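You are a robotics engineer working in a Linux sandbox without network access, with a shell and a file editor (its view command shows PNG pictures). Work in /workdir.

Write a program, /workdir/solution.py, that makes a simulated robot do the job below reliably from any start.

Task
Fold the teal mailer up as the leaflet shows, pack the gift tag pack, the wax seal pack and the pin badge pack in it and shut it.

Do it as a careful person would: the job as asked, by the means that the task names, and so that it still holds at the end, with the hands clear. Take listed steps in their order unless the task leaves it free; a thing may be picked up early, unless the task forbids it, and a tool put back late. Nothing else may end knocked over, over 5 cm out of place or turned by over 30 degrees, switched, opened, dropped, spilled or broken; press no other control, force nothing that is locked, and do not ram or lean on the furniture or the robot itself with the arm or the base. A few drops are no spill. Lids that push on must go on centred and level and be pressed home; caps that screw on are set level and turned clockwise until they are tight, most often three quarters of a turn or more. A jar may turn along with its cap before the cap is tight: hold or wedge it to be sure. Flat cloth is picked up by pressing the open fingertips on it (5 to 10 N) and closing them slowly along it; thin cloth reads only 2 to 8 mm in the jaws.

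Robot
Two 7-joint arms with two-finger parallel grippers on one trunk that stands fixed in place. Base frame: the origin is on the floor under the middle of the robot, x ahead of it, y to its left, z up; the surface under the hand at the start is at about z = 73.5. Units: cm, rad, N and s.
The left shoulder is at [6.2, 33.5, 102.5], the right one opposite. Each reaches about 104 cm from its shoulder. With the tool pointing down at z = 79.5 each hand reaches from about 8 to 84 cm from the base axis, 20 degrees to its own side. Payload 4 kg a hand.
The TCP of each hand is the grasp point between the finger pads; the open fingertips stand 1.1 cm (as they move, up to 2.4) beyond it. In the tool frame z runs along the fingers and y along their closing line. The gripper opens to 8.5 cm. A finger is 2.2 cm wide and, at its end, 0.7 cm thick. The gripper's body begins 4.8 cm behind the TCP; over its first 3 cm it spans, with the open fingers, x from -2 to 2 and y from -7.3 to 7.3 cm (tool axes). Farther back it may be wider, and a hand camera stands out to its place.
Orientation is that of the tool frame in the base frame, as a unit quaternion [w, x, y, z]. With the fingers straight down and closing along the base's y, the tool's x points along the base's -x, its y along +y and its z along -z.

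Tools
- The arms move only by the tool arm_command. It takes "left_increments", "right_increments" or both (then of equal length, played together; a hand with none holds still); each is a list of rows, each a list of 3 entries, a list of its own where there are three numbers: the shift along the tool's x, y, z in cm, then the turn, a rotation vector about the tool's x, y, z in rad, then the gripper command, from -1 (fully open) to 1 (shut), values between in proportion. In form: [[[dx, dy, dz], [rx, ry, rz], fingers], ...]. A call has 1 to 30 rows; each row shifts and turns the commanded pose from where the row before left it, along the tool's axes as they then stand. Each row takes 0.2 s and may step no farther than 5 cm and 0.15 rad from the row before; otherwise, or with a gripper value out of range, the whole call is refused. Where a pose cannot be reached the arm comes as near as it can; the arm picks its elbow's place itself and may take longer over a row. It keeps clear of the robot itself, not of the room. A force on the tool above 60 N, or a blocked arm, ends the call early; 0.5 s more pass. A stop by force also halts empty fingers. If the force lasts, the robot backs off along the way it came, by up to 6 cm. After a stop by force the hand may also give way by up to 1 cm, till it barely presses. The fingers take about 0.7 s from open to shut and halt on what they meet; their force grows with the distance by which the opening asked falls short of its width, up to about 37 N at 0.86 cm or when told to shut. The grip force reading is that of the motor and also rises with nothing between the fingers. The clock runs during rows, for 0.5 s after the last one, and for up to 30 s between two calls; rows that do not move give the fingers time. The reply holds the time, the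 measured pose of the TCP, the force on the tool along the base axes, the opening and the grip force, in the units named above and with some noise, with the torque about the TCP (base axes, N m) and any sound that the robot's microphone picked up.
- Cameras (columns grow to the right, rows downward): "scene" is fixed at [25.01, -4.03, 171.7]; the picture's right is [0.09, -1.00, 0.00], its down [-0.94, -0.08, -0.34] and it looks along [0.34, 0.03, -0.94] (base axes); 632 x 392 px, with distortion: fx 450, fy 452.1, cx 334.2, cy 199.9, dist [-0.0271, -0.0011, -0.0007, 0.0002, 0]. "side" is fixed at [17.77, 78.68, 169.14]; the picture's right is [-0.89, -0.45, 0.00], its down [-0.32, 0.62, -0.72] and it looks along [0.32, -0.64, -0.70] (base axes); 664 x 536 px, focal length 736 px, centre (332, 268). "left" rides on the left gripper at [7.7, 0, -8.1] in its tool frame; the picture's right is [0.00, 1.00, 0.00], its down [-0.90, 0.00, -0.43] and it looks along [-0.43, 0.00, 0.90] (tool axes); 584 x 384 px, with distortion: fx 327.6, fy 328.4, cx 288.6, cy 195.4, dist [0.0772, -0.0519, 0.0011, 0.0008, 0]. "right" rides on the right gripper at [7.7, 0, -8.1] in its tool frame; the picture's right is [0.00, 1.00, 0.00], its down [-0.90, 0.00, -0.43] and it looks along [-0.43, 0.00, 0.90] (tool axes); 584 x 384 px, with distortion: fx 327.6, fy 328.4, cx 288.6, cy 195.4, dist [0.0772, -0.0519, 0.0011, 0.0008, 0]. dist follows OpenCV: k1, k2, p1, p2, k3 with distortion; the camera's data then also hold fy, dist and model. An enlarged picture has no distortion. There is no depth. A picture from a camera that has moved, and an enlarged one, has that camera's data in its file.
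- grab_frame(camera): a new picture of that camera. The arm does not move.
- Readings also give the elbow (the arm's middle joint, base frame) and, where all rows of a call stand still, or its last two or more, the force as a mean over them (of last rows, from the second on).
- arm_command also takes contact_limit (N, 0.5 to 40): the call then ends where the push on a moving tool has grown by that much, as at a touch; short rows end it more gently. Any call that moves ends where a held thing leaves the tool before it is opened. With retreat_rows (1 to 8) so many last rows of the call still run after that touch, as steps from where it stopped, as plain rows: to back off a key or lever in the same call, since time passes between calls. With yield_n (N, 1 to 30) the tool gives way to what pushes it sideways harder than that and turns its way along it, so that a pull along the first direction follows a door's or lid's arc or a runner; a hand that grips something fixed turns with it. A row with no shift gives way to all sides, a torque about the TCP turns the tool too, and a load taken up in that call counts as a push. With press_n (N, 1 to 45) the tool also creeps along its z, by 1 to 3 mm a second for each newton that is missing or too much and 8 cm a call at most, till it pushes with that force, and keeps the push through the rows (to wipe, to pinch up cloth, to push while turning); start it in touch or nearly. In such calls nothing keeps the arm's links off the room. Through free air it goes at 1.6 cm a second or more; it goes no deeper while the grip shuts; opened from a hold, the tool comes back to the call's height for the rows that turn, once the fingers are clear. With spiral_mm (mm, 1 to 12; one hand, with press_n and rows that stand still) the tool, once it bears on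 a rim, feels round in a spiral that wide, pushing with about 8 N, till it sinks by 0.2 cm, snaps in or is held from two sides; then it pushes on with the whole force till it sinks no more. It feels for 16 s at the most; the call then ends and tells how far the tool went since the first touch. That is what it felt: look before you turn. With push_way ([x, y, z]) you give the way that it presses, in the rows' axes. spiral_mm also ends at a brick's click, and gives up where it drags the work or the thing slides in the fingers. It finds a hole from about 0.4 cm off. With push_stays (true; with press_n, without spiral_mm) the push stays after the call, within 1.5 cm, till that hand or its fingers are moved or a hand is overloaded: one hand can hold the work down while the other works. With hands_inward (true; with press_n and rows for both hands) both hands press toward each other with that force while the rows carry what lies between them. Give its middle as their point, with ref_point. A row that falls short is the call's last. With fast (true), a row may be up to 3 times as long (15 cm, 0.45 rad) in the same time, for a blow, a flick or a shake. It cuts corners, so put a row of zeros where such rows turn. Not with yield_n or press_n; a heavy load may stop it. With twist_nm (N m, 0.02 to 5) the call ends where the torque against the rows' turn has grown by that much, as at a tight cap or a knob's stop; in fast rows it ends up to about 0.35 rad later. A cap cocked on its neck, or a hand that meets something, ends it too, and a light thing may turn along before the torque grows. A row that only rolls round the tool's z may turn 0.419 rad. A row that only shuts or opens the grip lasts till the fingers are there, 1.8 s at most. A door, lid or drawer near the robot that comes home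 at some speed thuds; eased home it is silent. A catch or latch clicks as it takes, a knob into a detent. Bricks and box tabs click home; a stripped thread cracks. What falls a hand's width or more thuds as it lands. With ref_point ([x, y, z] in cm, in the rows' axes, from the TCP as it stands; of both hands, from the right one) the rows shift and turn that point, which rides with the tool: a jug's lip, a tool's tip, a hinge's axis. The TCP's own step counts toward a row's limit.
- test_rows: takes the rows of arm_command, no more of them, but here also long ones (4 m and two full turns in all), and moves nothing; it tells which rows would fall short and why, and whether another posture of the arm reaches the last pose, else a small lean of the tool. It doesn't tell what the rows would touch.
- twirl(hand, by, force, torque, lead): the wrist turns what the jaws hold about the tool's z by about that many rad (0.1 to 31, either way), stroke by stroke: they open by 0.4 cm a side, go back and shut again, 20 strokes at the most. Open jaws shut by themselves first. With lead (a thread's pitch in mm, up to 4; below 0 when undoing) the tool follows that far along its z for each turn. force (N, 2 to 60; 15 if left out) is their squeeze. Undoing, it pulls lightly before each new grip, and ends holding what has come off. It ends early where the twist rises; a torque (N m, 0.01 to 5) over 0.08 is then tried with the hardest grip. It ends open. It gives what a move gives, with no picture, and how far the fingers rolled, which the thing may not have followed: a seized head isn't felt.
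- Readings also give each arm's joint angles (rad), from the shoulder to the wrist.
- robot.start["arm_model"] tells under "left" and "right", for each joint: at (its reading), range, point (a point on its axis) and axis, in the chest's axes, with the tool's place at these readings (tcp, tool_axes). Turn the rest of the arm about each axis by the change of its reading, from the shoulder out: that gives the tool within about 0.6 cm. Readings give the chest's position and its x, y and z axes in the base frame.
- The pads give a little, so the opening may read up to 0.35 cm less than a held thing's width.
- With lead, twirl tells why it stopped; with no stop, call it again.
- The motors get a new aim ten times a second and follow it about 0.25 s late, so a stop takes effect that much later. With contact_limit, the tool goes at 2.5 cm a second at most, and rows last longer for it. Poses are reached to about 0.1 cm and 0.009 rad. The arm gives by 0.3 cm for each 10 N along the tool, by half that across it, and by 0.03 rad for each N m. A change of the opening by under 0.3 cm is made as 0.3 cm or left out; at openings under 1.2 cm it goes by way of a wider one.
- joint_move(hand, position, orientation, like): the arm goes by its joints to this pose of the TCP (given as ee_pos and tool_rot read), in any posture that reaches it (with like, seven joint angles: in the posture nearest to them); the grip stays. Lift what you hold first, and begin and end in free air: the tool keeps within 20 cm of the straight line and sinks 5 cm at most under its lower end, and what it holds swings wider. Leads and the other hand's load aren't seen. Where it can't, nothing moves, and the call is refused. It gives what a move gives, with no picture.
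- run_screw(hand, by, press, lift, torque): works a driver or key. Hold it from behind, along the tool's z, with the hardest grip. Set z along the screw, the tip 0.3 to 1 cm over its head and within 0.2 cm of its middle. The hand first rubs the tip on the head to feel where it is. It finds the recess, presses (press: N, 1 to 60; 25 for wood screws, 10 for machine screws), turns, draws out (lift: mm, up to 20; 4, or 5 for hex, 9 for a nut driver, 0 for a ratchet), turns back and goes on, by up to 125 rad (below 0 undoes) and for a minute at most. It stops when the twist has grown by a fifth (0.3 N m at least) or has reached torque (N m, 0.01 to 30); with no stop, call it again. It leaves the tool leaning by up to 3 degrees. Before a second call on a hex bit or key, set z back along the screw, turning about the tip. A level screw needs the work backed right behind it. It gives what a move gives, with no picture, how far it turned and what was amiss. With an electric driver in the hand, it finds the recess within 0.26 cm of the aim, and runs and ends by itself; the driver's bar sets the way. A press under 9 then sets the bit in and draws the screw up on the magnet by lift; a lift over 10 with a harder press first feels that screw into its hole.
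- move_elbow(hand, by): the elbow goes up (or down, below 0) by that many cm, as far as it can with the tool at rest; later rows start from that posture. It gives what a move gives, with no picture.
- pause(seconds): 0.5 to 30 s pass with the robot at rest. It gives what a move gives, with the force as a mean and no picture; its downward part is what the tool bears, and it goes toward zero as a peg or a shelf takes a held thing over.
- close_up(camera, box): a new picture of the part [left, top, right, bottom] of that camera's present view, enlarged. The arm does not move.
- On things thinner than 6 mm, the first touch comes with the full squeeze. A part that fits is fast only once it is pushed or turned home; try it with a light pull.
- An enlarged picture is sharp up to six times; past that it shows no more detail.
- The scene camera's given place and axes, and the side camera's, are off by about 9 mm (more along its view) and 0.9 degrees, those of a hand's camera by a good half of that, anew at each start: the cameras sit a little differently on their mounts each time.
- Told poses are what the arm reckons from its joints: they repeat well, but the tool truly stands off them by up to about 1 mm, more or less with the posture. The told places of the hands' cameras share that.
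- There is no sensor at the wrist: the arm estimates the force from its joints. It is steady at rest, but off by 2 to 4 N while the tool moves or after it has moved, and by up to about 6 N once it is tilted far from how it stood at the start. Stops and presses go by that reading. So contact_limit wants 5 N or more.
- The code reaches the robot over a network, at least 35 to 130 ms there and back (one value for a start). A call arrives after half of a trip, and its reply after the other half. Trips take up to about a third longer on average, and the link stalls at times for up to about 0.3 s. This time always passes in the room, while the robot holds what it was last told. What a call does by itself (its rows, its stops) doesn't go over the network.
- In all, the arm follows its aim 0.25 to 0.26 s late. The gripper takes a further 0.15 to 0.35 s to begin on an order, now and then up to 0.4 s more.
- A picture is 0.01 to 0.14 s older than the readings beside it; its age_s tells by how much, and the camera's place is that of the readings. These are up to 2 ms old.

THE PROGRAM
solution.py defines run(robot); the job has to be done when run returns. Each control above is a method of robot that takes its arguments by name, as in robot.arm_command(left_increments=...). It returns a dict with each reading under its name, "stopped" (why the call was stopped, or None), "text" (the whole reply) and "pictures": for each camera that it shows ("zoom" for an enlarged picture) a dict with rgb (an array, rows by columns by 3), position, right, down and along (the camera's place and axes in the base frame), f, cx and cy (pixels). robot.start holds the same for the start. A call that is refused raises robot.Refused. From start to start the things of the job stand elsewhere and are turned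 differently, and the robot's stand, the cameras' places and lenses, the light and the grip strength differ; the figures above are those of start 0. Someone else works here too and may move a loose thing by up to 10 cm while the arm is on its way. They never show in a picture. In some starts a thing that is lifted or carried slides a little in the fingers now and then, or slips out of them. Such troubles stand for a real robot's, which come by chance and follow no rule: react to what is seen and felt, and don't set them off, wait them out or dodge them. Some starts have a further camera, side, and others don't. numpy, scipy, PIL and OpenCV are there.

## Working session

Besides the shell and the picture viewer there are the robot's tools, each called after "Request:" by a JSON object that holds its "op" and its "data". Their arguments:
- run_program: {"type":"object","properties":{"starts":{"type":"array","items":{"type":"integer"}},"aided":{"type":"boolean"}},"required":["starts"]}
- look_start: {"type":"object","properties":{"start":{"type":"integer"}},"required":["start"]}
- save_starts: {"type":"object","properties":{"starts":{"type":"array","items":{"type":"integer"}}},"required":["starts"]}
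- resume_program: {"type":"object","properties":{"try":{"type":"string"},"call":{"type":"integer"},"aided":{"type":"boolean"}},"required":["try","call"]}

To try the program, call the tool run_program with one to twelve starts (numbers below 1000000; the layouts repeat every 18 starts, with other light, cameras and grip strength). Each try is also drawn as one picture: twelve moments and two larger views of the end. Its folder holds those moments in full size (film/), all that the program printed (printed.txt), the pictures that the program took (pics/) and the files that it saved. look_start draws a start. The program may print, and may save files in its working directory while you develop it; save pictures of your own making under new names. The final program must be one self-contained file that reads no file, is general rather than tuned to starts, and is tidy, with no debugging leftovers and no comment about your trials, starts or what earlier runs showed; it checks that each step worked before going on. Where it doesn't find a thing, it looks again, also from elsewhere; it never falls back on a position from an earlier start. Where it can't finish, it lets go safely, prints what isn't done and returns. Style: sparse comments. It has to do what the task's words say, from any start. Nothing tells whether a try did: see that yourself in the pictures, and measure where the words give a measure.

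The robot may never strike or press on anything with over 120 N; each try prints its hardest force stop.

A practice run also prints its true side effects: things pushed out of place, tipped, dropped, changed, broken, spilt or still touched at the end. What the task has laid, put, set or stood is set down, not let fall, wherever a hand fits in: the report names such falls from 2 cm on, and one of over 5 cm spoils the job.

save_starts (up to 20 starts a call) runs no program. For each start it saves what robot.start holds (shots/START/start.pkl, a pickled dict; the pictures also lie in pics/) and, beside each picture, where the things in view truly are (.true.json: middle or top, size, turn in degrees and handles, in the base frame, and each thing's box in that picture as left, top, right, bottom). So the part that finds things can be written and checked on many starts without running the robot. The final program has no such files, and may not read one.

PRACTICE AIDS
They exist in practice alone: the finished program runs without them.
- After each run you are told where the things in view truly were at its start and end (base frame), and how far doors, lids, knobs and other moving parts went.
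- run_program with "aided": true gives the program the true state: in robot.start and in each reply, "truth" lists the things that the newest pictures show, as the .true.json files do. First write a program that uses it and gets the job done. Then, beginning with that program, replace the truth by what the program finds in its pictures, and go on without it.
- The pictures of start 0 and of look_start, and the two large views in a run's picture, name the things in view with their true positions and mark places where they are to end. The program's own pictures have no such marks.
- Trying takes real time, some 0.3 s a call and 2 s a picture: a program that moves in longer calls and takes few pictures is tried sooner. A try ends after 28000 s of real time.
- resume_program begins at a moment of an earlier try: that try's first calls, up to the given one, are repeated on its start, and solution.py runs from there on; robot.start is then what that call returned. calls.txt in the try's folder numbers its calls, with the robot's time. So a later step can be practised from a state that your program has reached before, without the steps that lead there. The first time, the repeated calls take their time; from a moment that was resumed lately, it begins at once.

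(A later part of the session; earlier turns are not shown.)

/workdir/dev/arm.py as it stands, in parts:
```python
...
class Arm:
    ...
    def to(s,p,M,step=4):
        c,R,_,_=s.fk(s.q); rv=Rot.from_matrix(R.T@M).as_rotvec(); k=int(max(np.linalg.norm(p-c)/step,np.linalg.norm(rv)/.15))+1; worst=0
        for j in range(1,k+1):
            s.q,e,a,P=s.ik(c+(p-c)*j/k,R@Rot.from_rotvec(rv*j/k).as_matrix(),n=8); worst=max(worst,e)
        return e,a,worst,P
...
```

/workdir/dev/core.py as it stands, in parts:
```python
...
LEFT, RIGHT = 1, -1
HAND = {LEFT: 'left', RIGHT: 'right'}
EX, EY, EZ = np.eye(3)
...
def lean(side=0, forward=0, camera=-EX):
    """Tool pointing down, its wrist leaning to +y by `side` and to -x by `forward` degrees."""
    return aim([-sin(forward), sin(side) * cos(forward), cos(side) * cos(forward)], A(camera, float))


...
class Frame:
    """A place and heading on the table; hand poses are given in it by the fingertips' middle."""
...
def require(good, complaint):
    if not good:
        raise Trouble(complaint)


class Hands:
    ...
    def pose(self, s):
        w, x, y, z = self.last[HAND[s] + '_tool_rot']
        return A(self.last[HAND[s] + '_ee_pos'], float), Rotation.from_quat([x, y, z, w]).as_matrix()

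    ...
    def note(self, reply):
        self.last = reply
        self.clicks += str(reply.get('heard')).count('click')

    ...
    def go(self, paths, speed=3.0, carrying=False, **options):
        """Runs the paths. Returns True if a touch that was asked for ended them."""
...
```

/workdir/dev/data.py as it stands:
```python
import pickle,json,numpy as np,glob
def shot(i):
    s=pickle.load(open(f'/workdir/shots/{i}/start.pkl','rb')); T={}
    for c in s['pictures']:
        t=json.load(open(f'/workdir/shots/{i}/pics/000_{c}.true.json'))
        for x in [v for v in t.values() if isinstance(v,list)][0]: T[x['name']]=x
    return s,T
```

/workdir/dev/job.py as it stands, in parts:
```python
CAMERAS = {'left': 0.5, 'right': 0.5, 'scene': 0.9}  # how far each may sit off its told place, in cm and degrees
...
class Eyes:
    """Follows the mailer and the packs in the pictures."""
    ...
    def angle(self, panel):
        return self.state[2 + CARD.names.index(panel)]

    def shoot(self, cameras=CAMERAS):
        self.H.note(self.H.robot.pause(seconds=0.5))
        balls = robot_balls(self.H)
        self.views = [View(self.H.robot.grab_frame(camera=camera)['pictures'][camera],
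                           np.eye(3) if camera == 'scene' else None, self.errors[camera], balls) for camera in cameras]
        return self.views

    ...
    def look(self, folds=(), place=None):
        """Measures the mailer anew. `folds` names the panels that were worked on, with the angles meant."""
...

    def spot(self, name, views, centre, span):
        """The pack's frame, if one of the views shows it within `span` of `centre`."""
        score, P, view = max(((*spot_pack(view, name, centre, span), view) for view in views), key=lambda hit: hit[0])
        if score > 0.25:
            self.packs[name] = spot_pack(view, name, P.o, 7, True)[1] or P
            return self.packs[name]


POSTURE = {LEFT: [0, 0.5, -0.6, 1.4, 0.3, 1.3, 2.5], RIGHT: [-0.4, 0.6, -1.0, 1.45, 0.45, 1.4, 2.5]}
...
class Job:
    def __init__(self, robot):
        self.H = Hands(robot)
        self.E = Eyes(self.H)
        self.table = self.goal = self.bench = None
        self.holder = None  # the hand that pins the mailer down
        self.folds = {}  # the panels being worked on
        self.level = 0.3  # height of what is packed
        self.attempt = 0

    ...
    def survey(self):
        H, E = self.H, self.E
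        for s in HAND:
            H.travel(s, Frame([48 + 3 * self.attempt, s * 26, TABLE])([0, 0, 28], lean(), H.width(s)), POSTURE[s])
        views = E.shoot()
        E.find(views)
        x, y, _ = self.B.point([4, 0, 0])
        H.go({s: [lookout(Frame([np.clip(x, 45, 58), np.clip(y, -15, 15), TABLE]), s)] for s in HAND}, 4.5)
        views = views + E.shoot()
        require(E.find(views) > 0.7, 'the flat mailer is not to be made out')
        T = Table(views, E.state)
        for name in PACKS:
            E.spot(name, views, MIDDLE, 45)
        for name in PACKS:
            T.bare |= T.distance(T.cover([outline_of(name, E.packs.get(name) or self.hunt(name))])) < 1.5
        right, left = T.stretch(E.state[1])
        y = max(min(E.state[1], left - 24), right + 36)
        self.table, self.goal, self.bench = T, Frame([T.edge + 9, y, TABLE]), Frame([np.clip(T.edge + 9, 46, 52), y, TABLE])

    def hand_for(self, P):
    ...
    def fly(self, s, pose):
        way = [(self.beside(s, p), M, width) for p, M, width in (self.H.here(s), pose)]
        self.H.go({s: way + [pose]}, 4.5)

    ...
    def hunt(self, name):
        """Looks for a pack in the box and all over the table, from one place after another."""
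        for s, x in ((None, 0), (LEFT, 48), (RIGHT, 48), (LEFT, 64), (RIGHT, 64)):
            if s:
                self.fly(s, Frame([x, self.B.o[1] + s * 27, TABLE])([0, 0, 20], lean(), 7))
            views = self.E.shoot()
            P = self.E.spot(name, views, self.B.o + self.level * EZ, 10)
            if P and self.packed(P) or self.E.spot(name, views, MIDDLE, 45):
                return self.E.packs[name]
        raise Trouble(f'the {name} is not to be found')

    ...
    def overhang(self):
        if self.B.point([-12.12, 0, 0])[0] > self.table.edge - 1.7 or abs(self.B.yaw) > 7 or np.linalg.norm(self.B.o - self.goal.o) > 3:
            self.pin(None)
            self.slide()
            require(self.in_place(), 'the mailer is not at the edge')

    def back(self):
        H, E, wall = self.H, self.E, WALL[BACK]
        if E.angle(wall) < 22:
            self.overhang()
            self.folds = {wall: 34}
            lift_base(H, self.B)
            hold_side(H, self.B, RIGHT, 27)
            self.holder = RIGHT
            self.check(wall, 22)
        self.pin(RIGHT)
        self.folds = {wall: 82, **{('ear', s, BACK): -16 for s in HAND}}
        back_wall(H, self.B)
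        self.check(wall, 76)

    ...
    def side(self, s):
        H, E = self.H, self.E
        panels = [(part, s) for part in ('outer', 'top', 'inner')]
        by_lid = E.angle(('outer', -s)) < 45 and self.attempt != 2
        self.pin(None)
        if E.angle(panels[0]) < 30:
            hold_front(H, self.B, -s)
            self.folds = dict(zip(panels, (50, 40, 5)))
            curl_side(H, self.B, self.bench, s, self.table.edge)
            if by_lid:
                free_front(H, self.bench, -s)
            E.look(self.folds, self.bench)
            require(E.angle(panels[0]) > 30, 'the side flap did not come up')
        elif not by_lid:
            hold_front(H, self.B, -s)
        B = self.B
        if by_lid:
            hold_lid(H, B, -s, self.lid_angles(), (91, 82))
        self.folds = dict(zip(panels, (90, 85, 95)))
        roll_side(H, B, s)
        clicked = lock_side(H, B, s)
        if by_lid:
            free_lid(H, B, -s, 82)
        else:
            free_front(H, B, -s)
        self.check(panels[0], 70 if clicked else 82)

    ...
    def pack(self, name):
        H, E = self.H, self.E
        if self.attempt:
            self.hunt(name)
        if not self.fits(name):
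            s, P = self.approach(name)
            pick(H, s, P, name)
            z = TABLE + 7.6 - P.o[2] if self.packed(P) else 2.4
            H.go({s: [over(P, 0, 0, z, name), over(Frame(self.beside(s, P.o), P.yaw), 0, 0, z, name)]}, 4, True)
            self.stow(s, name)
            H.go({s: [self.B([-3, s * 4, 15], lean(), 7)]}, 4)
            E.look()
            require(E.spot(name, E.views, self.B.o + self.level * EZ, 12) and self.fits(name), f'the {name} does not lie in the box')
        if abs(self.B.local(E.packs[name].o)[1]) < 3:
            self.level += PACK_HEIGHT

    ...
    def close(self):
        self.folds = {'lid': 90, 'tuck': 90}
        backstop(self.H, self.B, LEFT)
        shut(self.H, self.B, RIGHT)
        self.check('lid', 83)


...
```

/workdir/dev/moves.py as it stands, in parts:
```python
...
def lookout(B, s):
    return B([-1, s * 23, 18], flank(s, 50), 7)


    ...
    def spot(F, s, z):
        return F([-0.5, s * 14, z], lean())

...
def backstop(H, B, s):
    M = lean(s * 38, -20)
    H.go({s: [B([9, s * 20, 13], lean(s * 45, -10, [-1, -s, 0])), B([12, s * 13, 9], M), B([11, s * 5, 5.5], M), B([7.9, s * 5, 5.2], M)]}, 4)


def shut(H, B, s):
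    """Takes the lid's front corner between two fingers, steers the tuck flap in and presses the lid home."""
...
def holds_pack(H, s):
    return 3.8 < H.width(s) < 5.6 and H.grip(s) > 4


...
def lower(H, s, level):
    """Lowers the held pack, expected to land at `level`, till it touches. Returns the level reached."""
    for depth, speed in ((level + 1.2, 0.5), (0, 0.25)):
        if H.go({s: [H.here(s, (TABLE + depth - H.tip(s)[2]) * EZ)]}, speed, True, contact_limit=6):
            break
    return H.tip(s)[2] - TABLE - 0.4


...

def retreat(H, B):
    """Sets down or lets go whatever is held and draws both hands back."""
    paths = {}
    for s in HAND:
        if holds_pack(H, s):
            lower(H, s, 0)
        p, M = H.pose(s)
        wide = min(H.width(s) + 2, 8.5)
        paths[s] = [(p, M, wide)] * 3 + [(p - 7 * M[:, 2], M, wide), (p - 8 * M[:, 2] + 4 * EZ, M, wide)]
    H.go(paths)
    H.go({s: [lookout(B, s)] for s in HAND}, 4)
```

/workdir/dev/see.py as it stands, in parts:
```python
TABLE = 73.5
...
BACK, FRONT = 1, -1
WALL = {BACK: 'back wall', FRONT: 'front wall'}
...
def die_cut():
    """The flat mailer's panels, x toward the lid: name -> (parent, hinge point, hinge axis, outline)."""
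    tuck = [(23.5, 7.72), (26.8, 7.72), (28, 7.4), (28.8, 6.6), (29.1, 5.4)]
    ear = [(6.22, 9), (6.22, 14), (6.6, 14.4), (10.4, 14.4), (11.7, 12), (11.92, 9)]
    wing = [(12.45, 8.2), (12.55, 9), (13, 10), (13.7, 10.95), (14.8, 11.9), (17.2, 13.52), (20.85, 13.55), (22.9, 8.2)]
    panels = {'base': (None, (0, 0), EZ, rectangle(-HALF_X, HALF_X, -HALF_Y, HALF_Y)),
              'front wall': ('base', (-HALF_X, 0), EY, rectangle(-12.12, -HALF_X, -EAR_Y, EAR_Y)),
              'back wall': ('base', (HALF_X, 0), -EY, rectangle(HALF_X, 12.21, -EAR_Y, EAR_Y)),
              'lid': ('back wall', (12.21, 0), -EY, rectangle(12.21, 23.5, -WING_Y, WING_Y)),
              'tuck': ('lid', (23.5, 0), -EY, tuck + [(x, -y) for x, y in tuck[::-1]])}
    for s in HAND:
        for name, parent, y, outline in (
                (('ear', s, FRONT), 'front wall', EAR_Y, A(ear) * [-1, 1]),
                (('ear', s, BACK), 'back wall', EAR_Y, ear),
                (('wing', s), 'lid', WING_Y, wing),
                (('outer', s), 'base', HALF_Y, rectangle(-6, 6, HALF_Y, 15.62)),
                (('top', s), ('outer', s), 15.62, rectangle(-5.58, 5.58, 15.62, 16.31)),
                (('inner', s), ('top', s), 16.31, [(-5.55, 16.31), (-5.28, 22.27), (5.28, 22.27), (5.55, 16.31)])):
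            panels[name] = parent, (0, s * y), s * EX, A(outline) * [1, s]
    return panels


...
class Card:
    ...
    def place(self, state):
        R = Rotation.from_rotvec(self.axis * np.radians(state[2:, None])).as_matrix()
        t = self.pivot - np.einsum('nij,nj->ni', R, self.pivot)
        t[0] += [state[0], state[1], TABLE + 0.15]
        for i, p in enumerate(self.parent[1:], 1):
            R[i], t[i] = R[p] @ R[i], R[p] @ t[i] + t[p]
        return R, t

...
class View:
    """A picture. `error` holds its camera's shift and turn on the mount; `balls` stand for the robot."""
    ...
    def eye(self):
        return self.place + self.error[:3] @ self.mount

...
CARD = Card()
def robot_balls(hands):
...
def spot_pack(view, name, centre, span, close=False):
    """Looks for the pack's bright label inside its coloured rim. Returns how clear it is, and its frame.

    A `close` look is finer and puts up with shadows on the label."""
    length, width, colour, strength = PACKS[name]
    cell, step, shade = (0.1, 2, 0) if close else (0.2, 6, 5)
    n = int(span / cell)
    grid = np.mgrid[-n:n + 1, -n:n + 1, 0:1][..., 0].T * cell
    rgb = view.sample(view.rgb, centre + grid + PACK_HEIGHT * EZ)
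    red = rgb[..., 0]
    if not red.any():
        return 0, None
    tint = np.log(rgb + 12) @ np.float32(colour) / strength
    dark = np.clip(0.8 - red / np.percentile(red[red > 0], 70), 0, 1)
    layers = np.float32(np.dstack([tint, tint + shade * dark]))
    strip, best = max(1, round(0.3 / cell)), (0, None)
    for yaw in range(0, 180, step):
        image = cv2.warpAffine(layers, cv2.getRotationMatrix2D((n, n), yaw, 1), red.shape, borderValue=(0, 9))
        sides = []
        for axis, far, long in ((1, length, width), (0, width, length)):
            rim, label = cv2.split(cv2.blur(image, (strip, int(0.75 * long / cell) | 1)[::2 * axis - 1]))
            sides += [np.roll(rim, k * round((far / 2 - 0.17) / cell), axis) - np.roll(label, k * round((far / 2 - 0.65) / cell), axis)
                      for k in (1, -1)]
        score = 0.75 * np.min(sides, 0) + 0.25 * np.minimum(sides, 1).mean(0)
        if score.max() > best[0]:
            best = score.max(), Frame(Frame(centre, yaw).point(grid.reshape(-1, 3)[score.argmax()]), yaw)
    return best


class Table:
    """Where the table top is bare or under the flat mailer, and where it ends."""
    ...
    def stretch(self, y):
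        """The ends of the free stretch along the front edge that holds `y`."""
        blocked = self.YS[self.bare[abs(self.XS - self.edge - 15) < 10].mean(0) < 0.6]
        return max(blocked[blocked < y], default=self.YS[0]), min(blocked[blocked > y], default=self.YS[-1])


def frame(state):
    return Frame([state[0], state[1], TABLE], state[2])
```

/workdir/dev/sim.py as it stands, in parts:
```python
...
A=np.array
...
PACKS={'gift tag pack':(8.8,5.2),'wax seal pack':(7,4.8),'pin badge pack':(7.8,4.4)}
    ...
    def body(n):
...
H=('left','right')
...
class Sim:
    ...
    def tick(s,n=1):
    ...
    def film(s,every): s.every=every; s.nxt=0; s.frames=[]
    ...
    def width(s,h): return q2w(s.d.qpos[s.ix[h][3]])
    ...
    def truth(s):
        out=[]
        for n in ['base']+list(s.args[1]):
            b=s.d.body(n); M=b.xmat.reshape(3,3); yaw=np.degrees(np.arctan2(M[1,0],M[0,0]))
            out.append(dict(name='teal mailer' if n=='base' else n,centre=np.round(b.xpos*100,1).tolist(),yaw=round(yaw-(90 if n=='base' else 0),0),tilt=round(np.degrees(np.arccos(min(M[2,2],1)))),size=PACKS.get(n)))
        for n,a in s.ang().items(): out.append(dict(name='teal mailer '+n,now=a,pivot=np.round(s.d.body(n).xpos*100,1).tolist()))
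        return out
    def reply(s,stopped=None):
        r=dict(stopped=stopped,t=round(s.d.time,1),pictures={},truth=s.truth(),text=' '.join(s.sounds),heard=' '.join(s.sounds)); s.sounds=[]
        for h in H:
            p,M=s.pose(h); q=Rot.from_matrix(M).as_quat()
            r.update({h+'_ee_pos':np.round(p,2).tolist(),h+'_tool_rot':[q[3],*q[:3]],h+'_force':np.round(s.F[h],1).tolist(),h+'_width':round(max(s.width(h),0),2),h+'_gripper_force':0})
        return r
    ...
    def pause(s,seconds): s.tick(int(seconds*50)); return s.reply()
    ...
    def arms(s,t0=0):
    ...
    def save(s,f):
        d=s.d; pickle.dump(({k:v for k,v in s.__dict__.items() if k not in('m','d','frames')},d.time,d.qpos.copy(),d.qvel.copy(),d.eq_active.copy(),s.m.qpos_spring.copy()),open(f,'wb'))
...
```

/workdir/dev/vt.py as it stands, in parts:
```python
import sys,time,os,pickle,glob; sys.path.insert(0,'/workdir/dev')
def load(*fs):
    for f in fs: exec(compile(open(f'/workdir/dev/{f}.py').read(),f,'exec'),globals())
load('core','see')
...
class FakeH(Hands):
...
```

```bash
cd /workdir && cat > dev/tap.py <<'E'


import builtins, pickle, sys, time, traceback
np.set_printoptions(precision=2, suppress=True, linewidth=250)
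REAL = 'SIM' not in globals()
if REAL:
    _log = open('log.txt', 'w'); _calls = open('calls_full.txt', 'w')
    def print(*a, **k):
        builtins.print(*a, **k, file=_log); _log.flush()
        builtins.print('##', *a, **k, file=_calls); _calls.flush()
else:
    _calls = open('/tmp/calls_full.txt', 'w')
TN = {'front wall': 'front wall', 'back wall': 'back wall', 'lid': 'lid', 'tuck': 'tuck flap'}
for s_, h_ in HAND.items():
    TN.update({('ear', s_, FRONT): h_ + ' front ear', ('ear', s_, BACK): h_ + ' back ear', ('wing', s_): h_ + ' lid wing', ('outer', s_): h_ + ' outer wall', ('top', s_): h_ + ' wall top', ('inner', s_): h_ + ' inner wall'})
def short(k): return ''.join(w[0] for w in k.split()) if ' ' in k else k
def true_state(T):
    st = np.full(19, np.nan); m = T.get('teal mailer')
    if m: st[:3] = *m['centre'][:2], (m['yaw'] + 270) % 360 - 180
    for n, k in TN.items():
        if k in T: st[2 + CARD.names.index(n)] = T[k]['now']
    return st
def brief(T):
    m = T.get('teal mailer')
    o = f"[{m['centre'][0]},{m['centre'][1]},{(m['yaw'] + 270) % 360 - 180:.0f}" + (f" t{m['tilt']:.0f}" if m['tilt'] > 1 else '') + '] ' if m else ''
    return o + ' '.join(f"{short(k)}={t['now']:.0f}" for k, t in sorted(T.items()) if 'now' in t and abs(t['now']) > 2.5)
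class Tap:
    def __init__(s, r):
        s.r = r; s.start = r.start; s.Refused = r.Refused; s.fresh = {}; s.n = 0; s.t = 0; s.take(r.start); s.pics = []
    def take(s, r):
        s.now = {t['name'].replace('teal mailer ', ''): t for t in r.get('truth') or []}; s.fresh.update(s.now); s.t = r.get('t', s.t)
    def __getattr__(s, k):
        def f(**a):
            who = [x.name for x in traceback.extract_stack()[:-1] if x.name not in ('go', 'f', 'insist', 'run', '<listcomp>', '<module>', 'wrapped')][-2:]
            try: r = getattr(s.r, k)(**a)
            except s.Refused as e:
                print('REFUSED', k, who, e); raise
            s.n += 1
            if k in ('arm_command', 'joint_move'): s.fresh = {}
            s.take(r)
            if k == 'grab_frame': return r
            o = f"#{s.n} {'.'.join(who)} t={r['t']} {brief(s.now)}"
            for h in HAND.values():
                if h + '_increments' in a or a.get('hand') == h or np.linalg.norm(r[h + '_force']) > 6:
                    o += f" |{h[0]} {A(r[h + '_ee_pos']).round(1)} F{A(r[h + '_force']).round().astype(int)} w{r[h + '_width']} g{r[h + '_gripper_force']}"
            extra = ' '.join(l for l in r['text'].split('\n') if l.strip() and l.split(':')[0] not in r and not l.startswith(('picture', 'truth')) and 'joints allow' not in l)
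            if r.get('heard'): o += f" heard {r['heard']}"
            if k != 'pause': _calls.write(o + '\n')
            if (extra or r['stopped']) and 'as was asked' not in extra or 'thud' in str(r.get('heard')): print(f"  #{s.n} {'.'.join(who)}", r.get('heard') or '', r['stopped'], '/', extra[:200])
            return r
        return f
def wrap(cls, name, after):
    inner = getattr(cls, name)
    def wrapped(self, *a, **k):
        try:
            out = inner(self, *a, **k)
        except Trouble:
            after(self, None, *a, **k); raise
        after(self, out, *a, **k); return out
    setattr(cls, name, wrapped)
def keep(E, views, *more):
    R = E.H.robot
    if REAL and views:
        pickle.dump(([dict(v.__dict__, rgb=cv2.imencode('.jpg', np.uint8(v.rgb)[..., ::-1], [cv2.IMWRITE_JPEG_QUALITY, 97, cv2.IMWRITE_JPEG_SAMPLING_FACTOR, 0x111111])[1], teal=None) for v in views],
                     E.state.copy(), dict(R.fresh), *more), open(f'v{R.n:03d}.pkl', 'wb'))
def looked(E, out, folds=(), place=None):
    R = E.H.robot; d = E.state - true_state(R.fresh)
    off = ' '.join(f'{short(TN[n])}{d[2 + i]:+.0f}' for i, n in enumerate(CARD.names) if i and abs(d[2 + i]) > (2.5 if 'wall' in n else 7))
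    est = ' '.join(f'{short(TN[n])}={E.angle(n):.0f}' + (f"({R.fresh[TN[n]]['now']:.0f})" if TN[n] in R.fresh else '') for n in folds)
    print(f"look #{R.n} t={R.t:.0f} {E.state[:3].round(1)} {getattr(E, 'share', 0):.2f} {est} err{d[:3].round(1)} {off}")
    keep(E, E.views, dict(folds), place and (place.o, place.yaw), getattr(E, 'before', None)); E.before = E.state.copy()
def found(E, out, views):
    R = E.H.robot
    print(f"find #{R.n} t={R.t:.0f} {E.state[:3].round(1)} {out:.2f} err{(E.state - true_state(R.fresh))[:3].round(1)}", *(e.round(1) for e in E.errors.values() if len(views) > 3)); keep(E, views); E.before = E.state.copy()
def spotted(E, P, name, views, centre, span):
    t = E.H.robot.fresh.get(name); who = traceback.extract_stack()[-3].name
    if who == 'arrange' and (not P or not t or np.linalg.norm(P.o[:2] - t['centre'][:2]) < .8): return
    print(f"  spot #{E.H.robot.n} {who} {name[:3]}", P and f'{P.o[:2].round(1)} {P.yaw}', (f"err{(P.o[:2] - t['centre'][:2]).round(1)} {(P.yaw - t['yaw'] + 90) % 180 - 90:.0f}" if P else t['centre']) if t else '')
    if not P or len(views) == 1: keep(E, views, name, centre, span)
if 'Job' in globals() and 'WRAPPED' not in globals():
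    WRAPPED = 1
    wrap(Eyes, 'look', looked); wrap(Eyes, 'find', found); wrap(Eyes, 'spot', spotted)
    wrap(Job, 'survey', lambda J, out: J.table and print('edge', J.table.edge, 'stretch', J.table.stretch(J.E.state[1]), 'goal', J.goal.o[:2]))
    _insist = Job.insist
    def insist(J, step, *a):
        print(f'== {step.__name__} {a or ""} #{J.H.robot.n} t={J.H.robot.t:.0f}')
        if step.__name__ == globals().get('STOP'): raise SystemExit
        return _insist(J, step, *a)
    Job.insist = insist
    _run = run
    def run(robot):
        R = Tap(robot)
        try: _run(R)
        except SystemExit: pass
        except Exception: print(traceback.format_exc())
        print('end', R.t, brief(R.fresh))
E
cat > dev/mock.py <<'E'
import sys,time,os; sys.path.insert(0,'/workdir/dev'); os.chdir('/tmp')
from sim import Sim
from data import shot
SIM=1
def load(*fs):
    for f in fs: exec(compile(open(f'/workdir/dev/{f}.py').read(),f,'exec'),globals())
load('core','see','moves','job')
_rep=Sim.reply
def reply(s,stopped=None):
    r=_rep(s,stopped); r['text']=''
    for h in('left','right'): r[h+'_gripper_force']=10 if s.width(h)-s.w[h]>.15 else 0
    return r
Sim.reply=reply
def fix(s,n,a):
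    s.m.qpos_spring[s.m.joint(n).qposadr[0]]=np.radians(a); s.peak[s.J.index(n)]=np.radians(a/.58+14.5); s.tick(20)
def m_shoot(E,cameras=CAMERAS):
    E.H.note(E.H.robot.pause(seconds=.5)); E.views=list(VIEWS) if len(cameras)>1 else VIEWS[:1]; return E.views
def m_find(E,views): E.state=true_state(E.H.robot.now); return 1
def m_look(E,folds=(),place=None):
    for w in WALL.values():
        if w in folds and folds[w]>80: fix(SIMU,w,83)
    E.shoot(); E.state=true_state(E.H.robot.now); E.share=1; return frame(E.state)
def spot_pack(view,name,centre,span,close=False):
    b=SIMU.d.body(name); M=b.xmat.reshape(3,3); p=b.xpos*100
    if abs(p-centre)[:2].max()>span-3: return 0,None
    return 1,Frame([*p[:2],centre[2]],round(np.degrees(np.arctan2(M[1,0],M[0,0])))%180)
Eyes.shoot,Eyes.find,Eyes.look=m_shoot,m_find,m_look
load('tap')
def setup(i,**k):
    global VIEWS,SIMU
    st,T=shot(i); m=T['teal mailer']
    class FH(Hands):
        def __init__(s,l): s.last=l
    balls=robot_balls(FH(st))
    VIEWS=[View(st['pictures'][c],np.eye(3) if c=='scene' else None,np.zeros(6),balls) for c in CAMERAS]
    box=(*m['centre'][:2],(m['yaw']+270)%360-180)
    edge=Table(VIEWS,np.r_[box,np.zeros(16)]).edge
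    SIMU=Sim(box,{n:(*T[n]['centre'][:2],T[n]['yaw']) for n in PACKS},edge=5*round(edge/5),**k); return SIMU
E
cat > /tmp/m1.py <<'E'
exec(open('/workdir/dev/mock.py').read())
i=int(sys.argv[1]); s=setup(i); s.film(.1); t0=time.time()
if len(sys.argv)>2: STOP=sys.argv[2]
_i2=Job.insist
def ins(J,step,*a):
    t=s.d.time; r=_i2(J,step,*a); print('   ARMS',s.arms(t),'maxF',round(s.maxF)); s.maxF=0; return r
Job.insist=ins
run(s); print(time.time()-t0); s.save(f'/tmp/m{i}.pkl'); pickle.dump(s.frames,open(f'/tmp/m{i}f.pkl','wb'))
E
(timeout 550 python3 /tmp/m1.py 8 > /tmp/o8.txt 2>&1 &); timeout 550 python3 /tmp/m1.py 4 > /tmp/o4.txt 2>&1; cut -c1-200 /tmp/o4.txt
```

```text
== wrapped  #0 t=0
find #3 t=6 [ 56.6   4.8 -16. ] 1.00 err[0. 0. 0.]
find #5 t=9 [ 56.6   4.8 -16. ] 1.00 err[0. 0. 0.] [0. 0. 0. 0. 0. 0.] [0. 0. 0. 0. 0. 0.] [0. 0. 0. 0. 0. 0.]
  spot #5 survey gif [64.3 37.4] 115 err[0. 0.] 0
  spot #5 survey wax [ 63.1 -18. ] 123 err[0. 0.] 0
  spot #5 survey pin [ 87.7 -16.4] 68 err[0. 0.] 0
edge 42.875 stretch (np.float64(-27.0), np.float64(44.5)) goal [51.88  9.  ]
   ARMS l: short 0.0@0.8 q6min 1.21 q7max 2.64 q4max 1.54; r: short 0.0@6.6 q6min 1.07 q7max 2.48 q4max 1.54; arm gap 45.0@0.2 maxF 0
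== arrange  #5 t=9
  spot #7 approach pin [ 87.7 -16.4] 68 err[0. 0.] 0
  spot #13 approach pin [ 71.7 -21.1] 102 err[ 0. -0.] 0
  spot #15 approach pin [ 71.7 -21.1] 102 err[ 0. -0.] 0
look #16 t=30 [ 56.6   4.8 -16. ] 1.00  err[0. 0. 0.] 
look #23 t=43 [52.1  9.  -2. ] 1.00  err[0. 0. 0.] 
   ARMS l: short 0.0@32.8 q6min 0.70 q7max 2.72 q4max 1.79; r: short 0.0@19.2 q6min -0.32 q7max 2.86 q4max 1.68; arm gap 28.0@41.0 maxF 26
== back  #23 t=43
look #33 t=64 [52.   9.1 -3. ] 1.00 bw=33(33) err[0. 0. 0.] 
look #39 t=81 [50.4  9.2  2. ] 1.00 bw=84(84) lbe=-40(-40) rbe=-47(-47) err[0. 0. 0.] 
   ARMS l: short 5.8@66.6 q6min 0.77 q7max 2.52 q4max 1.73; r: short 0.0@62.0 q6min 0.43 q7max 2.43 q4max 1.83; arm gap 24.8@53.0 maxF 54
== front  #39 t=81
look #42 t=88 [50.5  9.2  2. ] 1.00 fw=70(70) err[0. 0. 0.] 
look #48 t=102 [51.6  9.2  0. ] 1.00 fw=86(86) lfe=-47(-47) rfe=-47(-47) err[0. 0. 0.] 
   ARMS l: short 0.0@96.2 q6min -0.12 q7max 2.50 q4max 2.36; r: short 0.0@88.8 q6min 0.52 q7max 2.38 q4max 1.83; arm gap 21.7@92.4 maxF 57
== ear (1, -1) #48 t=102
look #52 t=110 [51.5  9.2  0. ] 1.00 lfe=94(94) err[0. 0. 0.] 
   ARMS l: short 0.0@103.8 q6min 0.39 q7max 2.39 q4max 2.19; r: short 0.0@105.4 q6min 0.54 q7max 2.37 q4max 1.82; arm gap 35.7@107.4 maxF 35
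== ear (1, 1) #52 t=110
look #56 t=119 [51.   9.2  1. ] 1.00 lbe=94(94) err[0. 0. 0.] 
   ARMS l: short 0.0@114.4 q6min 0.49 q7max 2.66 q4max 1.78; r: short 0.0@112.8 q6min 0.54 q7max 2.37 q4max 1.82; arm gap 39.9@116.0 maxF 36
== ear (-1, 1) #56 t=119
look #64 t=133 [50.6  9.5  0. ] 1.00 rbe=94(94) err[0. 0. 0.] 
   ARMS l: short 0.0@118.6 q6min 0.74 q7max 2.39 q4max 1.77; r: short 0.0@127.4 q6min 0.54 q7max 2.98 q4max 1.91; arm gap 39.5@129.8 maxF 41
== ear (-1, -1) #64 t=133
look #68 t=141 [50.5  9.5  0. ] 1.00 rfe=94(94) err[0. 0. 0.] 
   ARMS l: short 0.0@135.6 q6min 0.76 q7max 2.37 q4max 1.76; r: short 0.0@134.8 q6min 0.49 q7max 2.50 q4max 2.07; arm gap 35.2@138.4 maxF 35
== side (-1,) #68 t=141
look #78 t=160 [51.9  9.1  0. ] 1.00 row=40(40) rwt=32(32) riw=21(21) err[0. 0. 0.] 
look #98 t=191 [52.   9.2  0. ] 1.00 row=89(89) rwt=90(90) riw=90(90) err[0. 0. 0.] 
   ARMS l: short 0.0@146.0 q6min 0.48 q7max 2.43 q4max 2.06; r: short 0.0@148.8 q6min 0.04 q7max 2.70 q4max 2.25; arm gap 22.7@154.4 maxF 34
== side (1,) #98 t=191
look #105 t=205 [51.9  9.   0. ] 1.00 low=39(39) lwt=29(29) liw=21(21) err[0. 0. 0.] 
look #121 t=229 [51.9  9.   0. ] 1.00 low=89(89) lwt=85(85) liw=95(95) err[0. 0. 0.] 
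   ARMS l: short 0.0@209.4 q6min 0.25 q7max 2.77 q4max 2.07; r: short 0.0@193.8 q6min 0.46 q7max 2.36 q4max 1.89; arm gap 16.4@217.6 maxF 5
== pack ('gift tag pack',) #121 t=229
  spot #123 approach gif [64.3 37.4] 115 err[0. 0.] 0
look #129 t=241 [51.9  9.   0. ] 1.00  err[0. 0. 0.] 
  #132 stow.lower  the force on the tool changed by as much as was asked / 
look #135 t=252 [51.9  9.   0. ] 1.00  err[0. 0. 0.] 
  spot #135 pack gif [52.3  9. ] 0 err[-0.  0.] 0
   ARMS l: short 0.0@240.4 q6min 0.69 q7max 2.58 q4max 1.85; r: short 0.0@229.4 q6min 1.10 q7max 2.35 q4max 1.80; arm gap 30.4@245.2 maxF 6
== pack ('wax seal pack',) #135 t=252
  spot #137 approach wax [ 63.1 -18. ] 123 err[0. 0.] 0
look #143 t=263 [51.9  9.   0. ] 1.00  err[0. 0. 0.] 
  #146 stow.lower  the force on the tool changed by as much as was asked / 
look #149 t=272 [51.9  9.   0. ] 1.00  err[0. 0. 0.] 
  spot #149 pack wax [52.3  9. ] 0 err[ 0. -0.] 0
   ARMS l: short 0.0@251.8 q6min 1.02 q7max 2.40 q4max 1.62; r: short 0.0@261.6 q6min 0.70 q7max 2.48 q4max 1.80; arm gap 5.3@265.0 maxF 7
== pack ('pin badge pack',) #149 t=272
  spot #151 approach pin [ 71.7 -21.1] 102 err[ 0. -0.] 0
look #157 t=285 [51.9  9.   0. ] 1.00  err[0. 0. 0.] 
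  #160 stow.lower  the force on the tool changed by as much as was asked / 
look #163 t=294 [51.9  9.   0. ] 1.00  err[0. 0. 0.] 
  spot #163 pack pin [52.3  9. ] 0 err[0. 0.] 0
   ARMS l: short 0.0@279.2 q6min 1.02 q7max 2.39 q4max 1.62; r: short 0.0@283.8 q6min 0.71 q7max 2.51 q4max 1.75; arm gap 5.3@287.0 maxF 7
== flaps  #163 t=294
look #166 t=303 [51.9  9.   0. ] 1.00  err[0. 0. 0.] 
look #179 t=331 [51.9  9.2 -1. ] 1.00 tf=48(48) llw=93(93) rlw=95(95) err[0. 0. 0.] 
   ARMS l: short 0.0@294.6 q6min 0.99 q7max 2.63 q4max 1.77; r: short 0.0@299.0 q6min 0.98 q7max 2.53 q4max 1.80; arm gap 9.0@293.6 maxF 33
== close  #179 t=331
look #193 t=354 [52.2  9.2 -1. ] 1.00 lid=96(96) tf=81(81) err[0. 0. 0.] 
   ARMS l: short 0.0@334.0 q6min 1.19 q7max 3.05 q4max 1.59; r: short 17.7@337.2 q6min 0.68 q7max 2.34 q4max 1.83; arm gap 15.4@348.8 maxF 13
The mailer is folded, packed and shut.
end 354.4 [52.2,9.2,-1] bw=86 fw=82 lbe=90 lfe=90 liw=93 llw=93 low=89 lwt=86 lid=96 rbe=90 rfe=90 riw=90 rlw=95 row=89 rwt=89 tf=81
77.98678350448608
```

```bash
cd /workdir && grep -E "ARMS|==|Trou|Not|edge|The" /tmp/o8.txt | cut -c1-170 | paste - - | sed -E 's/ +/ /g; s/q6min//g; s/q7max//g; s/q4max//g' | cut -c1-200; cat > /tmp/m2.py <<'E'
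exec(open('/workdir/dev/mock.py').read())
from arm import Arm
s=Sim.load('/tmp/m4.pkl'); fr=pickle.load(open('/tmp/m4f.pkl','rb'))
for h,t0,t1 in(('left',58,72),('right',330,342)):
    a=Arm(h); qa=s.ix[h][1]
    a.q=A(POSTURE[1 if h=='left' else -1],float)
    for t,q in fr[::4]:
        if t0-25<t<t1:
            p=q[qa:qa+3]*100; M=Rotation.from_quat([*q[qa+4:qa+7],q[qa+3]]).as_matrix()
            e,an,w,J=a.to(p,M)
            if t>t0 and e+an/5>.2: print(h,round(t,1),p.round(),round(e,1),round(an),a.q,np.linalg.norm(p-30.95*M[:,2]-[6.2,33.5*(1 if h=='left' else -1),102.5]).round(1))
print(a.rg)
E
python3 /tmp/m2.py
```

```text
== wrapped #0 t=0	edge 35.125 stretch (np.float64(-37.5), np.float64(35.0)) goal [44.12 -1.5 ]
 ARMS l: short 0.0@0.8  0.98  2.64  1.84; r: short 0.0@0.2  1.08  2.48  1.78; arm gap 45.0@0.2 maxF 0	== arrange #5 t=9
 ARMS l: short 0.0@14.6  0.46  2.56  2.15; r: short 0.0@34.2  0.52  2.64  1.96; arm gap 28.0@46.2 maxF 25	== back #32 t=49
Trouble: force above 60 N	 ARMS l: short 5.4@103.4  -0.46  2.72  2.53; r: short 0.0@68.0  0.38  2.56  2.26; arm gap 24.8@59.2 maxF 67
== front #55 t=104	 ARMS l: short 5.4@104.4  0.29  2.48  2.53; r: short 0.0@121.4  0.48  2.52  2.00; arm gap 21.3@135.2 maxF 55
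== ear (1, -1) #75 t=145	 ARMS l: short 0.0@150.0  0.01  2.45  2.34; r: short 0.0@145.0  0.50  2.37  1.99; arm gap 35.1@150.6 maxF 35
== ear (1, 1) #79 t=153	 ARMS l: short 0.0@155.6  -0.10  2.67  2.10; r: short 0.0@155.8  0.50  2.37  1.99; arm gap 39.4@159.2 maxF 36
== ear (-1, 1) #83 t=162	 ARMS l: short 0.0@162.6  0.35  2.37  2.06; r: short 0.0@170.6  0.06  2.62  2.04; arm gap 39.5@173.0 maxF 41
== ear (-1, -1) #91 t=176	 ARMS l: short 0.0@183.0  0.37  2.36  2.05; r: short 0.0@181.2  0.02  2.44  2.38; arm gap 35.2@181.6 maxF 36
== side (-1,) #95 t=184	 ARMS l: short 0.0@190.8  0.14  2.49  2.19; r: short 0.0@211.2  -0.07  2.65  2.40; arm gap 22.7@197.6 maxF 34
== side (1,) #125 t=234	 ARMS l: short 0.0@251.6  -0.11  2.65  2.43; r: short 0.0@237.8  0.26  2.45  2.22; arm gap 16.3@261.2 maxF 9
== pack ('gift tag pack',) #148 t=273	 ARMS l: short 0.0@277.6  0.47  2.52  2.11; r: short 0.0@272.8  1.11  2.42  1.90; arm gap 30.4@286.0 maxF 6
== pack ('wax seal pack',) #162 t=294	 ARMS l: short 0.0@306.2  0.99  2.34  1.61; r: short 0.0@304.2  0.60  2.64  2.04; arm gap 5.3@307.6 maxF 6
== pack ('pin badge pack',) #176 t=315	 ARMS l: short 0.0@333.8  0.99  2.33  1.61; r: short 0.0@326.8  0.56  2.59  2.04; arm gap 5.3@330.2 maxF 6
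== flaps #190 t=337	 ARMS l: short 0.0@337.8  0.80  2.59  1.94; r: short 0.0@342.2  0.84  2.60  1.93; arm gap 9.9@336.8 maxF 33
== close #206 t=374	 ARMS l: short 0.0@377.0  0.92  2.85  1.93; r: short 0.0@388.4  0.46  2.42  1.95; arm gap 15.4@391.0 maxF 12
The mailer is folded, packed and shut.	
left 66.7 [62. 18. 80.] 5.5 7 [-0.1   1.78 -0.33  0.03 -0.68  2.04  2.01] 73.8
right 337.3 [60. 13. 98.] 15.1 20 [ 0.65  1.38  0.29  0.03 -0.35  2.04  0.74] 76.1
right 337.7 [60. 13. 98.] 13.8 25 [ 0.6   1.35  0.61  0.03 -0.73  2.04  0.63] 76.2
right 338.1 [60. 13. 96.] 5.8 12 [ 0.64  1.26  1.06  0.03 -1.12  1.94  0.73] 75.4
right 338.5 [60. 13. 95.] 3.2 8 [ 0.67  1.24  1.37  0.03 -1.41  1.89  0.78] 75.2
right 338.9 [60. 13. 95.] 2.1 5 [ 0.7   1.23  1.52  0.03 -1.54  1.89  0.8 ] 74.8
[[-3.05  3.05]
 [-2.2   2.2 ]
 [-3.05  3.05]
 [ 0.03  2.53]
 [-3.05  3.05]
 [-2.04  2.04]
 [-3.05  3.05]]
```

```bash
cd /workdir && sed -n 5,32p /tmp/o8.txt | cut -c1-170; cat > /tmp/m2.py <<'E'
exec(open('/workdir/dev/mock.py').read())
from arm import Arm
s=Sim.load('/tmp/m8.pkl'); fr=pickle.load(open('/tmp/m8f.pkl','rb'))
for h,t0,t1 in(('left',95,145),):
    a=Arm(h); qa=s.ix[h][1]
    a.q=A(POSTURE[1 if h=='left' else -1],float)
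    for t,q in fr[::4]:
        if t0-25<t<t1:
            p=q[qa:qa+3]*100; M=Rotation.from_quat([*q[qa+4:qa+7],q[qa+3]]).as_matrix()
            e,an,w,J=a.to(p,M)
            if t>t0 and e+an/5>.2: print(h,round(t,1),p.round(),round(e,1),round(an),a.q,np.linalg.norm(p-30.95*M[:,2]-[6.2,33.5*(1 if h=='left' else -1),102.5]).round(1))
E
python3 /tmp/m2.py
```

```text
  spot #5 survey wax [ 61.8 -23.1] 89 err[0. 0.] 0
  spot #5 survey pin [ 73.5 -19.3] 100 err[0. 0.] 0
edge 35.125 stretch (np.float64(-37.5), np.float64(35.0)) goal [44.12 -1.5 ]
   ARMS l: short 0.0@0.8 q6min 0.98 q7max 2.64 q4max 1.84; r: short 0.0@0.2 q6min 1.08 q7max 2.48 q4max 1.78; arm gap 45.0@0.2 maxF 0
== arrange  #5 t=9
  spot #7 approach gif [40.5 25.2] 165 err[0. 0.] 0
look #15 t=24 [45.2 -2.8  5. ] 1.00  err[0. 0. 0.] 
  spot #17 approach wax [ 61.8 -23.1] 89 err[0. 0.] 0
  #23 park.lower  the force on the tool changed by as much as was asked / 
look #25 t=40 [45.2 -2.8  5. ] 1.00  err[0. 0. 0.] 
look #32 t=49 [43.9 -1.3  0. ] 1.00  err[0. 0. 0.] 
   ARMS l: short 0.0@14.6 q6min 0.46 q7max 2.56 q4max 2.15; r: short 0.0@34.2 q6min 0.52 q7max 2.64 q4max 1.96; arm gap 28.0@46.2 maxF 25
== back  #32 t=49
look #42 t=70 [43.8 -1.2  0. ] 1.00 bw=34(34) err[0. 0. 0.] 
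  #44 crease.press  force above 60 N / 
Trouble: force above 60 N
look #47 t=83 [37.3 -0.5 19. ] 1.00 bw=83(83) lbe=-39(-39) rbe=-46(-46) err[0. 0. 0.] 
look #55 t=104 [37.1 -0.7 19. ] 1.00 bw=83(83) lbe=-35(-35) rbe=-47(-47) err[0. 0. 0.] 
   ARMS l: short 5.4@103.4 q6min -0.46 q7max 2.72 q4max 2.53; r: short 0.0@68.0 q6min 0.38 q7max 2.56 q4max 2.26; arm gap 24.8@59.2 maxF 67
== front  #55 t=104
look #64 t=119 [43.9 -1.4  2. ] 1.00  err[0. 0. 0.] 
look #69 t=131 [44.  -1.6  2. ] 1.00 fw=70(70) err[0. 0. 0.] 
look #75 t=145 [44.8 -1.7  1. ] 1.00 fw=86(86) lfe=-47(-47) rfe=-47(-47) err[0. 0. 0.] 
   ARMS l: short 5.4@104.4 q6min 0.29 q7max 2.48 q4max 2.53; r: short 0.0@121.4 q6min 0.48 q7max 2.52 q4max 2.00; arm gap 21.3@135.2 maxF 55
== ear (1, -1) #75 t=145
look #79 t=153 [44.7 -1.7  1. ] 1.00 lfe=94(94) err[0. 0. 0.] 
   ARMS l: short 0.0@150.0 q6min 0.01 q7max 2.45 q4max 2.34; r: short 0.0@145.0 q6min 0.50 q7max 2.37 q4max 1.99; arm gap 35.1@150.6 maxF 35
== ear (1, 1) #79 t=153
left 102.7 [32. 22. 89.] 2.0 2 [-1.36  0.92 -1.16  2.53 -0.54  0.18  2.16] 22.1
left 103.1 [29. 22. 92.] 4.5 4 [-1.56  0.67 -1.3   2.53 -0.64  0.4   2.17] 20.8
left 103.6 [28. 22. 93.] 4.5 4 [-1.56  0.62 -1.26  2.53 -0.71  0.44  2.26] 20.8
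left 104.1 [28. 22. 93.] 4.5 4 [-1.55  0.59 -1.22  2.53 -0.76  0.47  2.33] 20.8
left 104.6 [28. 22. 93.] 4.5 4 [-1.54  0.57 -1.19  2.53 -0.79  0.49  2.36] 20.8
left 105.1 [28. 22. 93.] 4.5 4 [-1.53  0.56 -1.18  2.53 -0.8   0.5   2.38] 20.8
left 105.5 [28. 22. 93.] 4.5 4 [-1.53  0.56 -1.18  2.53 -0.81  0.51  2.39] 20.8
left 106.0 [28. 22. 93.] 4.5 4 [-1.53  0.56 -1.17  2.53 -0.81  0.51  2.39] 20.8
left 106.5 [28. 22. 93.] 4.4 4 [-1.52  0.56 -1.17  2.53 -0.81  0.51  2.39] 20.8
```

```bash
cd /workdir && python3 - <<'E'
def sub(p,*pairs):
    t=open(p).read()
    for a,b in zip(pairs[::2],pairs[1::2]):
        assert a in t,a
        t=t.replace(a,b)
    open(p,'w').write(t)
open('dev/sub.py','w').write('''def sub(p,*pairs):
    p='/workdir/dev/'+p+'.py'; t=open(p).read()
    for a,b in zip(pairs[::2],pairs[1::2]):
        assert t.count(a)==1,(t.count(a),a)
        t=t.replace(a,b)
    open(p,'w').write(t)
''')
sub('dev/see.py',"tint + shade * dark","np.maximum(tint, -0.3) + shade * dark")
sub('dev/moves.py','''def retreat(H, B):
    """Sets down or lets go whatever is held and draws both hands back."""
    paths = {}
    for s in HAND:
        if holds_pack(H, s):
            lower(H, s, 0)
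        p, M = H.pose(s)
        wide = min(H.width(s) + 2, 8.5)
        paths[s] = [(p, M, wide)] * 3 + [(p - 7 * M[:, 2], M, wide), (p - 8 * M[:, 2] + 4 * EZ, M, wide)]
    H.go(paths)
    H.go({s: [lookout(B, s)] for s in HAND}, 4)
''','''def retreat(H, B, s):
    """Sets down or lets go whatever the hand holds and draws it back."""
    if holds_pack(H, s):
        lower(H, s, 0)
    p, M = H.pose(s)
    wide = min(H.width(s) + 2, 8.5)
    H.go({s: [(p, M, wide)] * 3 + [(p - 7 * M[:, 2], M, wide), (p - 8 * M[:, 2] + 4 * EZ, M, wide)]})
    H.go({s: [lookout(B, s)]}, 4)
''')
sub('dev/job.py','''        self.holder = None
        retreat(self.H, Frame([np.clip(x + (0, -4, 4)[self.attempt % 3], 42, 60), y, TABLE], np.clip(yaw, -15, 15)))
''','''        F = Frame([np.clip(x + (0, 4, -4)[self.attempt % 3], 44, 60), y, TABLE], np.clip(yaw, -10, 10))
        holder, self.holder = self.holder, None
        for s in sorted(HAND, key=lambda s: s == holder or 0.1 < self.H.width(s) < 0.9):
            retreat(self.H, F, s)
''',
'''        self.table, self.goal, self.bench = T, Frame([T.edge + 9, y, TABLE]), Frame([np.clip(T.edge + 9, 46, 52), y, TABLE])
''','''        self.table, self.goal = T, Frame([np.clip(50.5, T.edge + 5, T.edge + 9), y, TABLE])
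        self.bench = Frame([max(self.goal.o[0], T.edge + 7, 46), y, TABLE])
''',
'''        if E.angle(wall) < 22:
            self.overhang()
''','''        if E.angle(wall) > 80:
            return
        self.overhang()
        if E.angle(wall) < 22:
''',
'''    def spot(self, name, views, centre, span):''','''    def spot(self, name, views, centre, span, close=False):''',
"spot_pack(view, name, centre, span), view)","spot_pack(view, name, centre, span, close), view)",
"P = self.E.spot(name, views, self.B.o + self.level * EZ, 10)","P = self.E.spot(name, views, self.B.o + self.level * EZ, 11, True)",
'''            H.go({s: [self.B([-3, s * 4, 15], lean(), 7)]}, 4)
            E.look()
            require(E.spot(name, E.views, self.B.o + self.level * EZ, 12) and''','''            H.go({s: [self.B([-3, s * 14, 14], lean(), 7), lookout(self.B, s)]}, 4.5)
            E.look()
            require(E.spot(name, E.views, self.B.o + self.level * EZ, 9, True) and''',
'''        for s in HAND:
            self.fly(s, lookout(self.B, s))
        B = E.look()
''','''        B = self.B
''',
'''        backstop(self.H, self.B, LEFT)
        shut(self.H, self.B, RIGHT)
''','''        s = LEFT if self.B.o[1] > 1 else RIGHT
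        backstop(self.H, self.B, -s)
        shut(self.H, self.B, s)
''')
sub('dev/tap.py',"def spotted(E, P, name, views, centre, span):","def spotted(E, P, name, views, centre, span, close=False):",
"print(f'== {step.__name__}","print(f'== {step.__name__.replace(\"wrapped\", \"survey\")}")
sub('dev/mock.py',"edge=5*round(edge/5)","edge=edge")
E
cat > /tmp/p.py <<'E'
exec(open('/workdir/dev/vt.py').read())
o=[]
for i in range(36):
    st,T=shot(i); balls=robot_balls(FakeH(st))
    V=[View(st['pictures'][c],np.eye(3) if c=='scene' else None,np.zeros(6),balls) for c in('left','right','scene')]
    l=''
    for n in PACKS:
        h=[spot_pack(v,n,A([62,-3,TABLE]),45) for v in V]
        ok=[F is not None and np.linalg.norm(F.o[:2]-T[n]['centre'][:2])<4 for s,F in h]
        l+=f" {max([s for (s,F),k in zip(h,ok) if k],default=0):.2f}/{max([s for (s,F),k in zip(h,ok) if not k],default=0):.2f}"
    o.append(f'{i:2d}{l}')
for i in range(0,36,3): print(' | '.join(o[i:i+3]))
E
python3 /tmp/p.py & timeout 500 python3 /tmp/m1.py 4 > /tmp/o4.txt 2>&1; wait; grep -E "ARMS|==|Trou|Not|edge|The" /tmp/o4.txt | cut -c1-170 | sed -E 's/ +/ /g; s/q6min//g; s/q7max//g; s/q4max//g' | cut -c1-200 | grep -vE "short 0.0@.*short 0.0@"
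```

```text
 0 0.82/0.07 0.57/0.10 0.36/0.00 |  1 0.79/0.12 0.65/0.13 0.50/0.05 |  2 0.70/0.08 0.64/0.10 0.49/0.05
 3 0.94/0.17 0.61/0.11 0.43/0.04 |  4 0.52/0.40 0.61/0.10 0.14/0.35 |  5 0.86/0.11 0.64/0.14 0.58/0.05
 6 0.60/0.11 0.50/0.10 0.35/0.00 |  7 0.76/0.12 0.75/0.11 0.57/0.00 |  8 0.48/0.16 0.66/0.03 0.52/0.03
 9 0.44/0.12 0.55/0.08 0.53/0.00 | 10 0.31/0.07 0.39/0.05 0.52/0.04 | 11 0.74/0.05 0.51/0.13 0.44/0.04
12 0.12/0.05 0.57/0.07 0.37/0.04 | 13 0.68/0.21 0.55/0.18 0.42/0.00 | 14 0.92/0.10 0.66/0.15 0.50/0.04
15 0.93/0.06 0.48/0.10 0.61/0.08 | 16 0.60/0.11 0.51/0.11 0.46/0.04 | 17 0.45/0.10 0.69/0.16 0.62/0.04
18 0.56/0.11 0.67/0.09 0.53/0.00 | 19 0.45/0.10 0.77/0.09 0.53/0.04 | 20 0.83/0.13 0.52/0.11 0.49/0.00
21 1.00/0.07 0.67/0.12 0.46/0.05 | 22 0.70/0.13 0.53/0.09 0.44/0.03 | 23 0.86/0.11 0.54/0.11 0.41/0.06
24 0.32/0.06 0.56/0.07 0.43/0.00 | 25 0.81/0.07 0.74/0.16 0.57/0.00 | 26 0.38/0.15 0.80/0.03 0.58/0.00
27 0.32/0.10 0.40/0.07 0.32/0.03 | 28 0.71/0.15 0.68/0.15 0.47/0.00 | 29 0.76/0.10 0.57/0.14 0.50/0.04
30 0.54/0.14 0.60/0.00 0.44/0.00 | 31 0.43/0.05 0.52/0.08 0.32/0.00 | 32 0.71/0.10 0.84/0.16 0.54/0.00
33 1.02/0.06 0.63/0.00 0.67/0.10 | 34 0.90/0.07 0.56/0.14 0.42/0.04 | 35 0.64/0.11 0.74/0.14 0.59/0.04
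== survey #0 t=0
edge 42.875 stretch (np.float64(-27.0), np.float64(44.5)) goal [50.5 9. ]
== arrange #5 t=9
== back #23 t=43
 ARMS l: short 3.6@66.8  0.74  2.51  1.77; r: short 0.0@61.8  0.43  2.46  1.88; arm gap 24.8@53.0 maxF 51
== front #39 t=81
== ear (1, -1) #48 t=102
== ear (1, 1) #52 t=110
== ear (-1, 1) #56 t=119
== ear (-1, -1) #64 t=133
== side (-1,) #68 t=141
== side (1,) #97 t=191
== pack ('gift tag pack',) #120 t=229
== pack ('wax seal pack',) #134 t=254
== pack ('pin badge pack',) #148 t=278
== flaps #162 t=301
== close #175 t=330
Trouble: force above 60 N
The mailer is folded, packed and shut.
```

```bash
cd /workdir && tail -9 /tmp/o4.txt | cut -c1-200; grep -n -B12 "above 60" /tmp/calls_full.txt | cut -c1-220 | tail -16
```

```text
== close  #175 t=330
  #181 close.shut  force above 60 N / 
Trouble: force above 60 N
look #186 t=351 [50.5  9.2  0. ] 1.00 lid=9(9) tf=56(56) err[0. 0. 0.] 
look #200 t=374 [50.7  9.2  0. ] 1.00 lid=95(95) tf=81(81) err[0. 0. 0.] 
   ARMS l: short 0.0@365.0 q6min 0.30 q7max 2.37 q4max 2.00; r: short 0.0@332.8 q6min 0.82 q7max 2.90 q4max 1.84; arm gap 15.4@367.4 maxF 62
The mailer is folded, packed and shut.
end 374.2 [50.7,9.2,0] bw=86 fw=82 lbe=90 lfe=90 liw=93 llw=93 low=89 lwt=86 lid=95 rbe=90 rfe=90 riw=93 rlw=95 row=89 rwt=86 tf=81
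87.82639646530151
```

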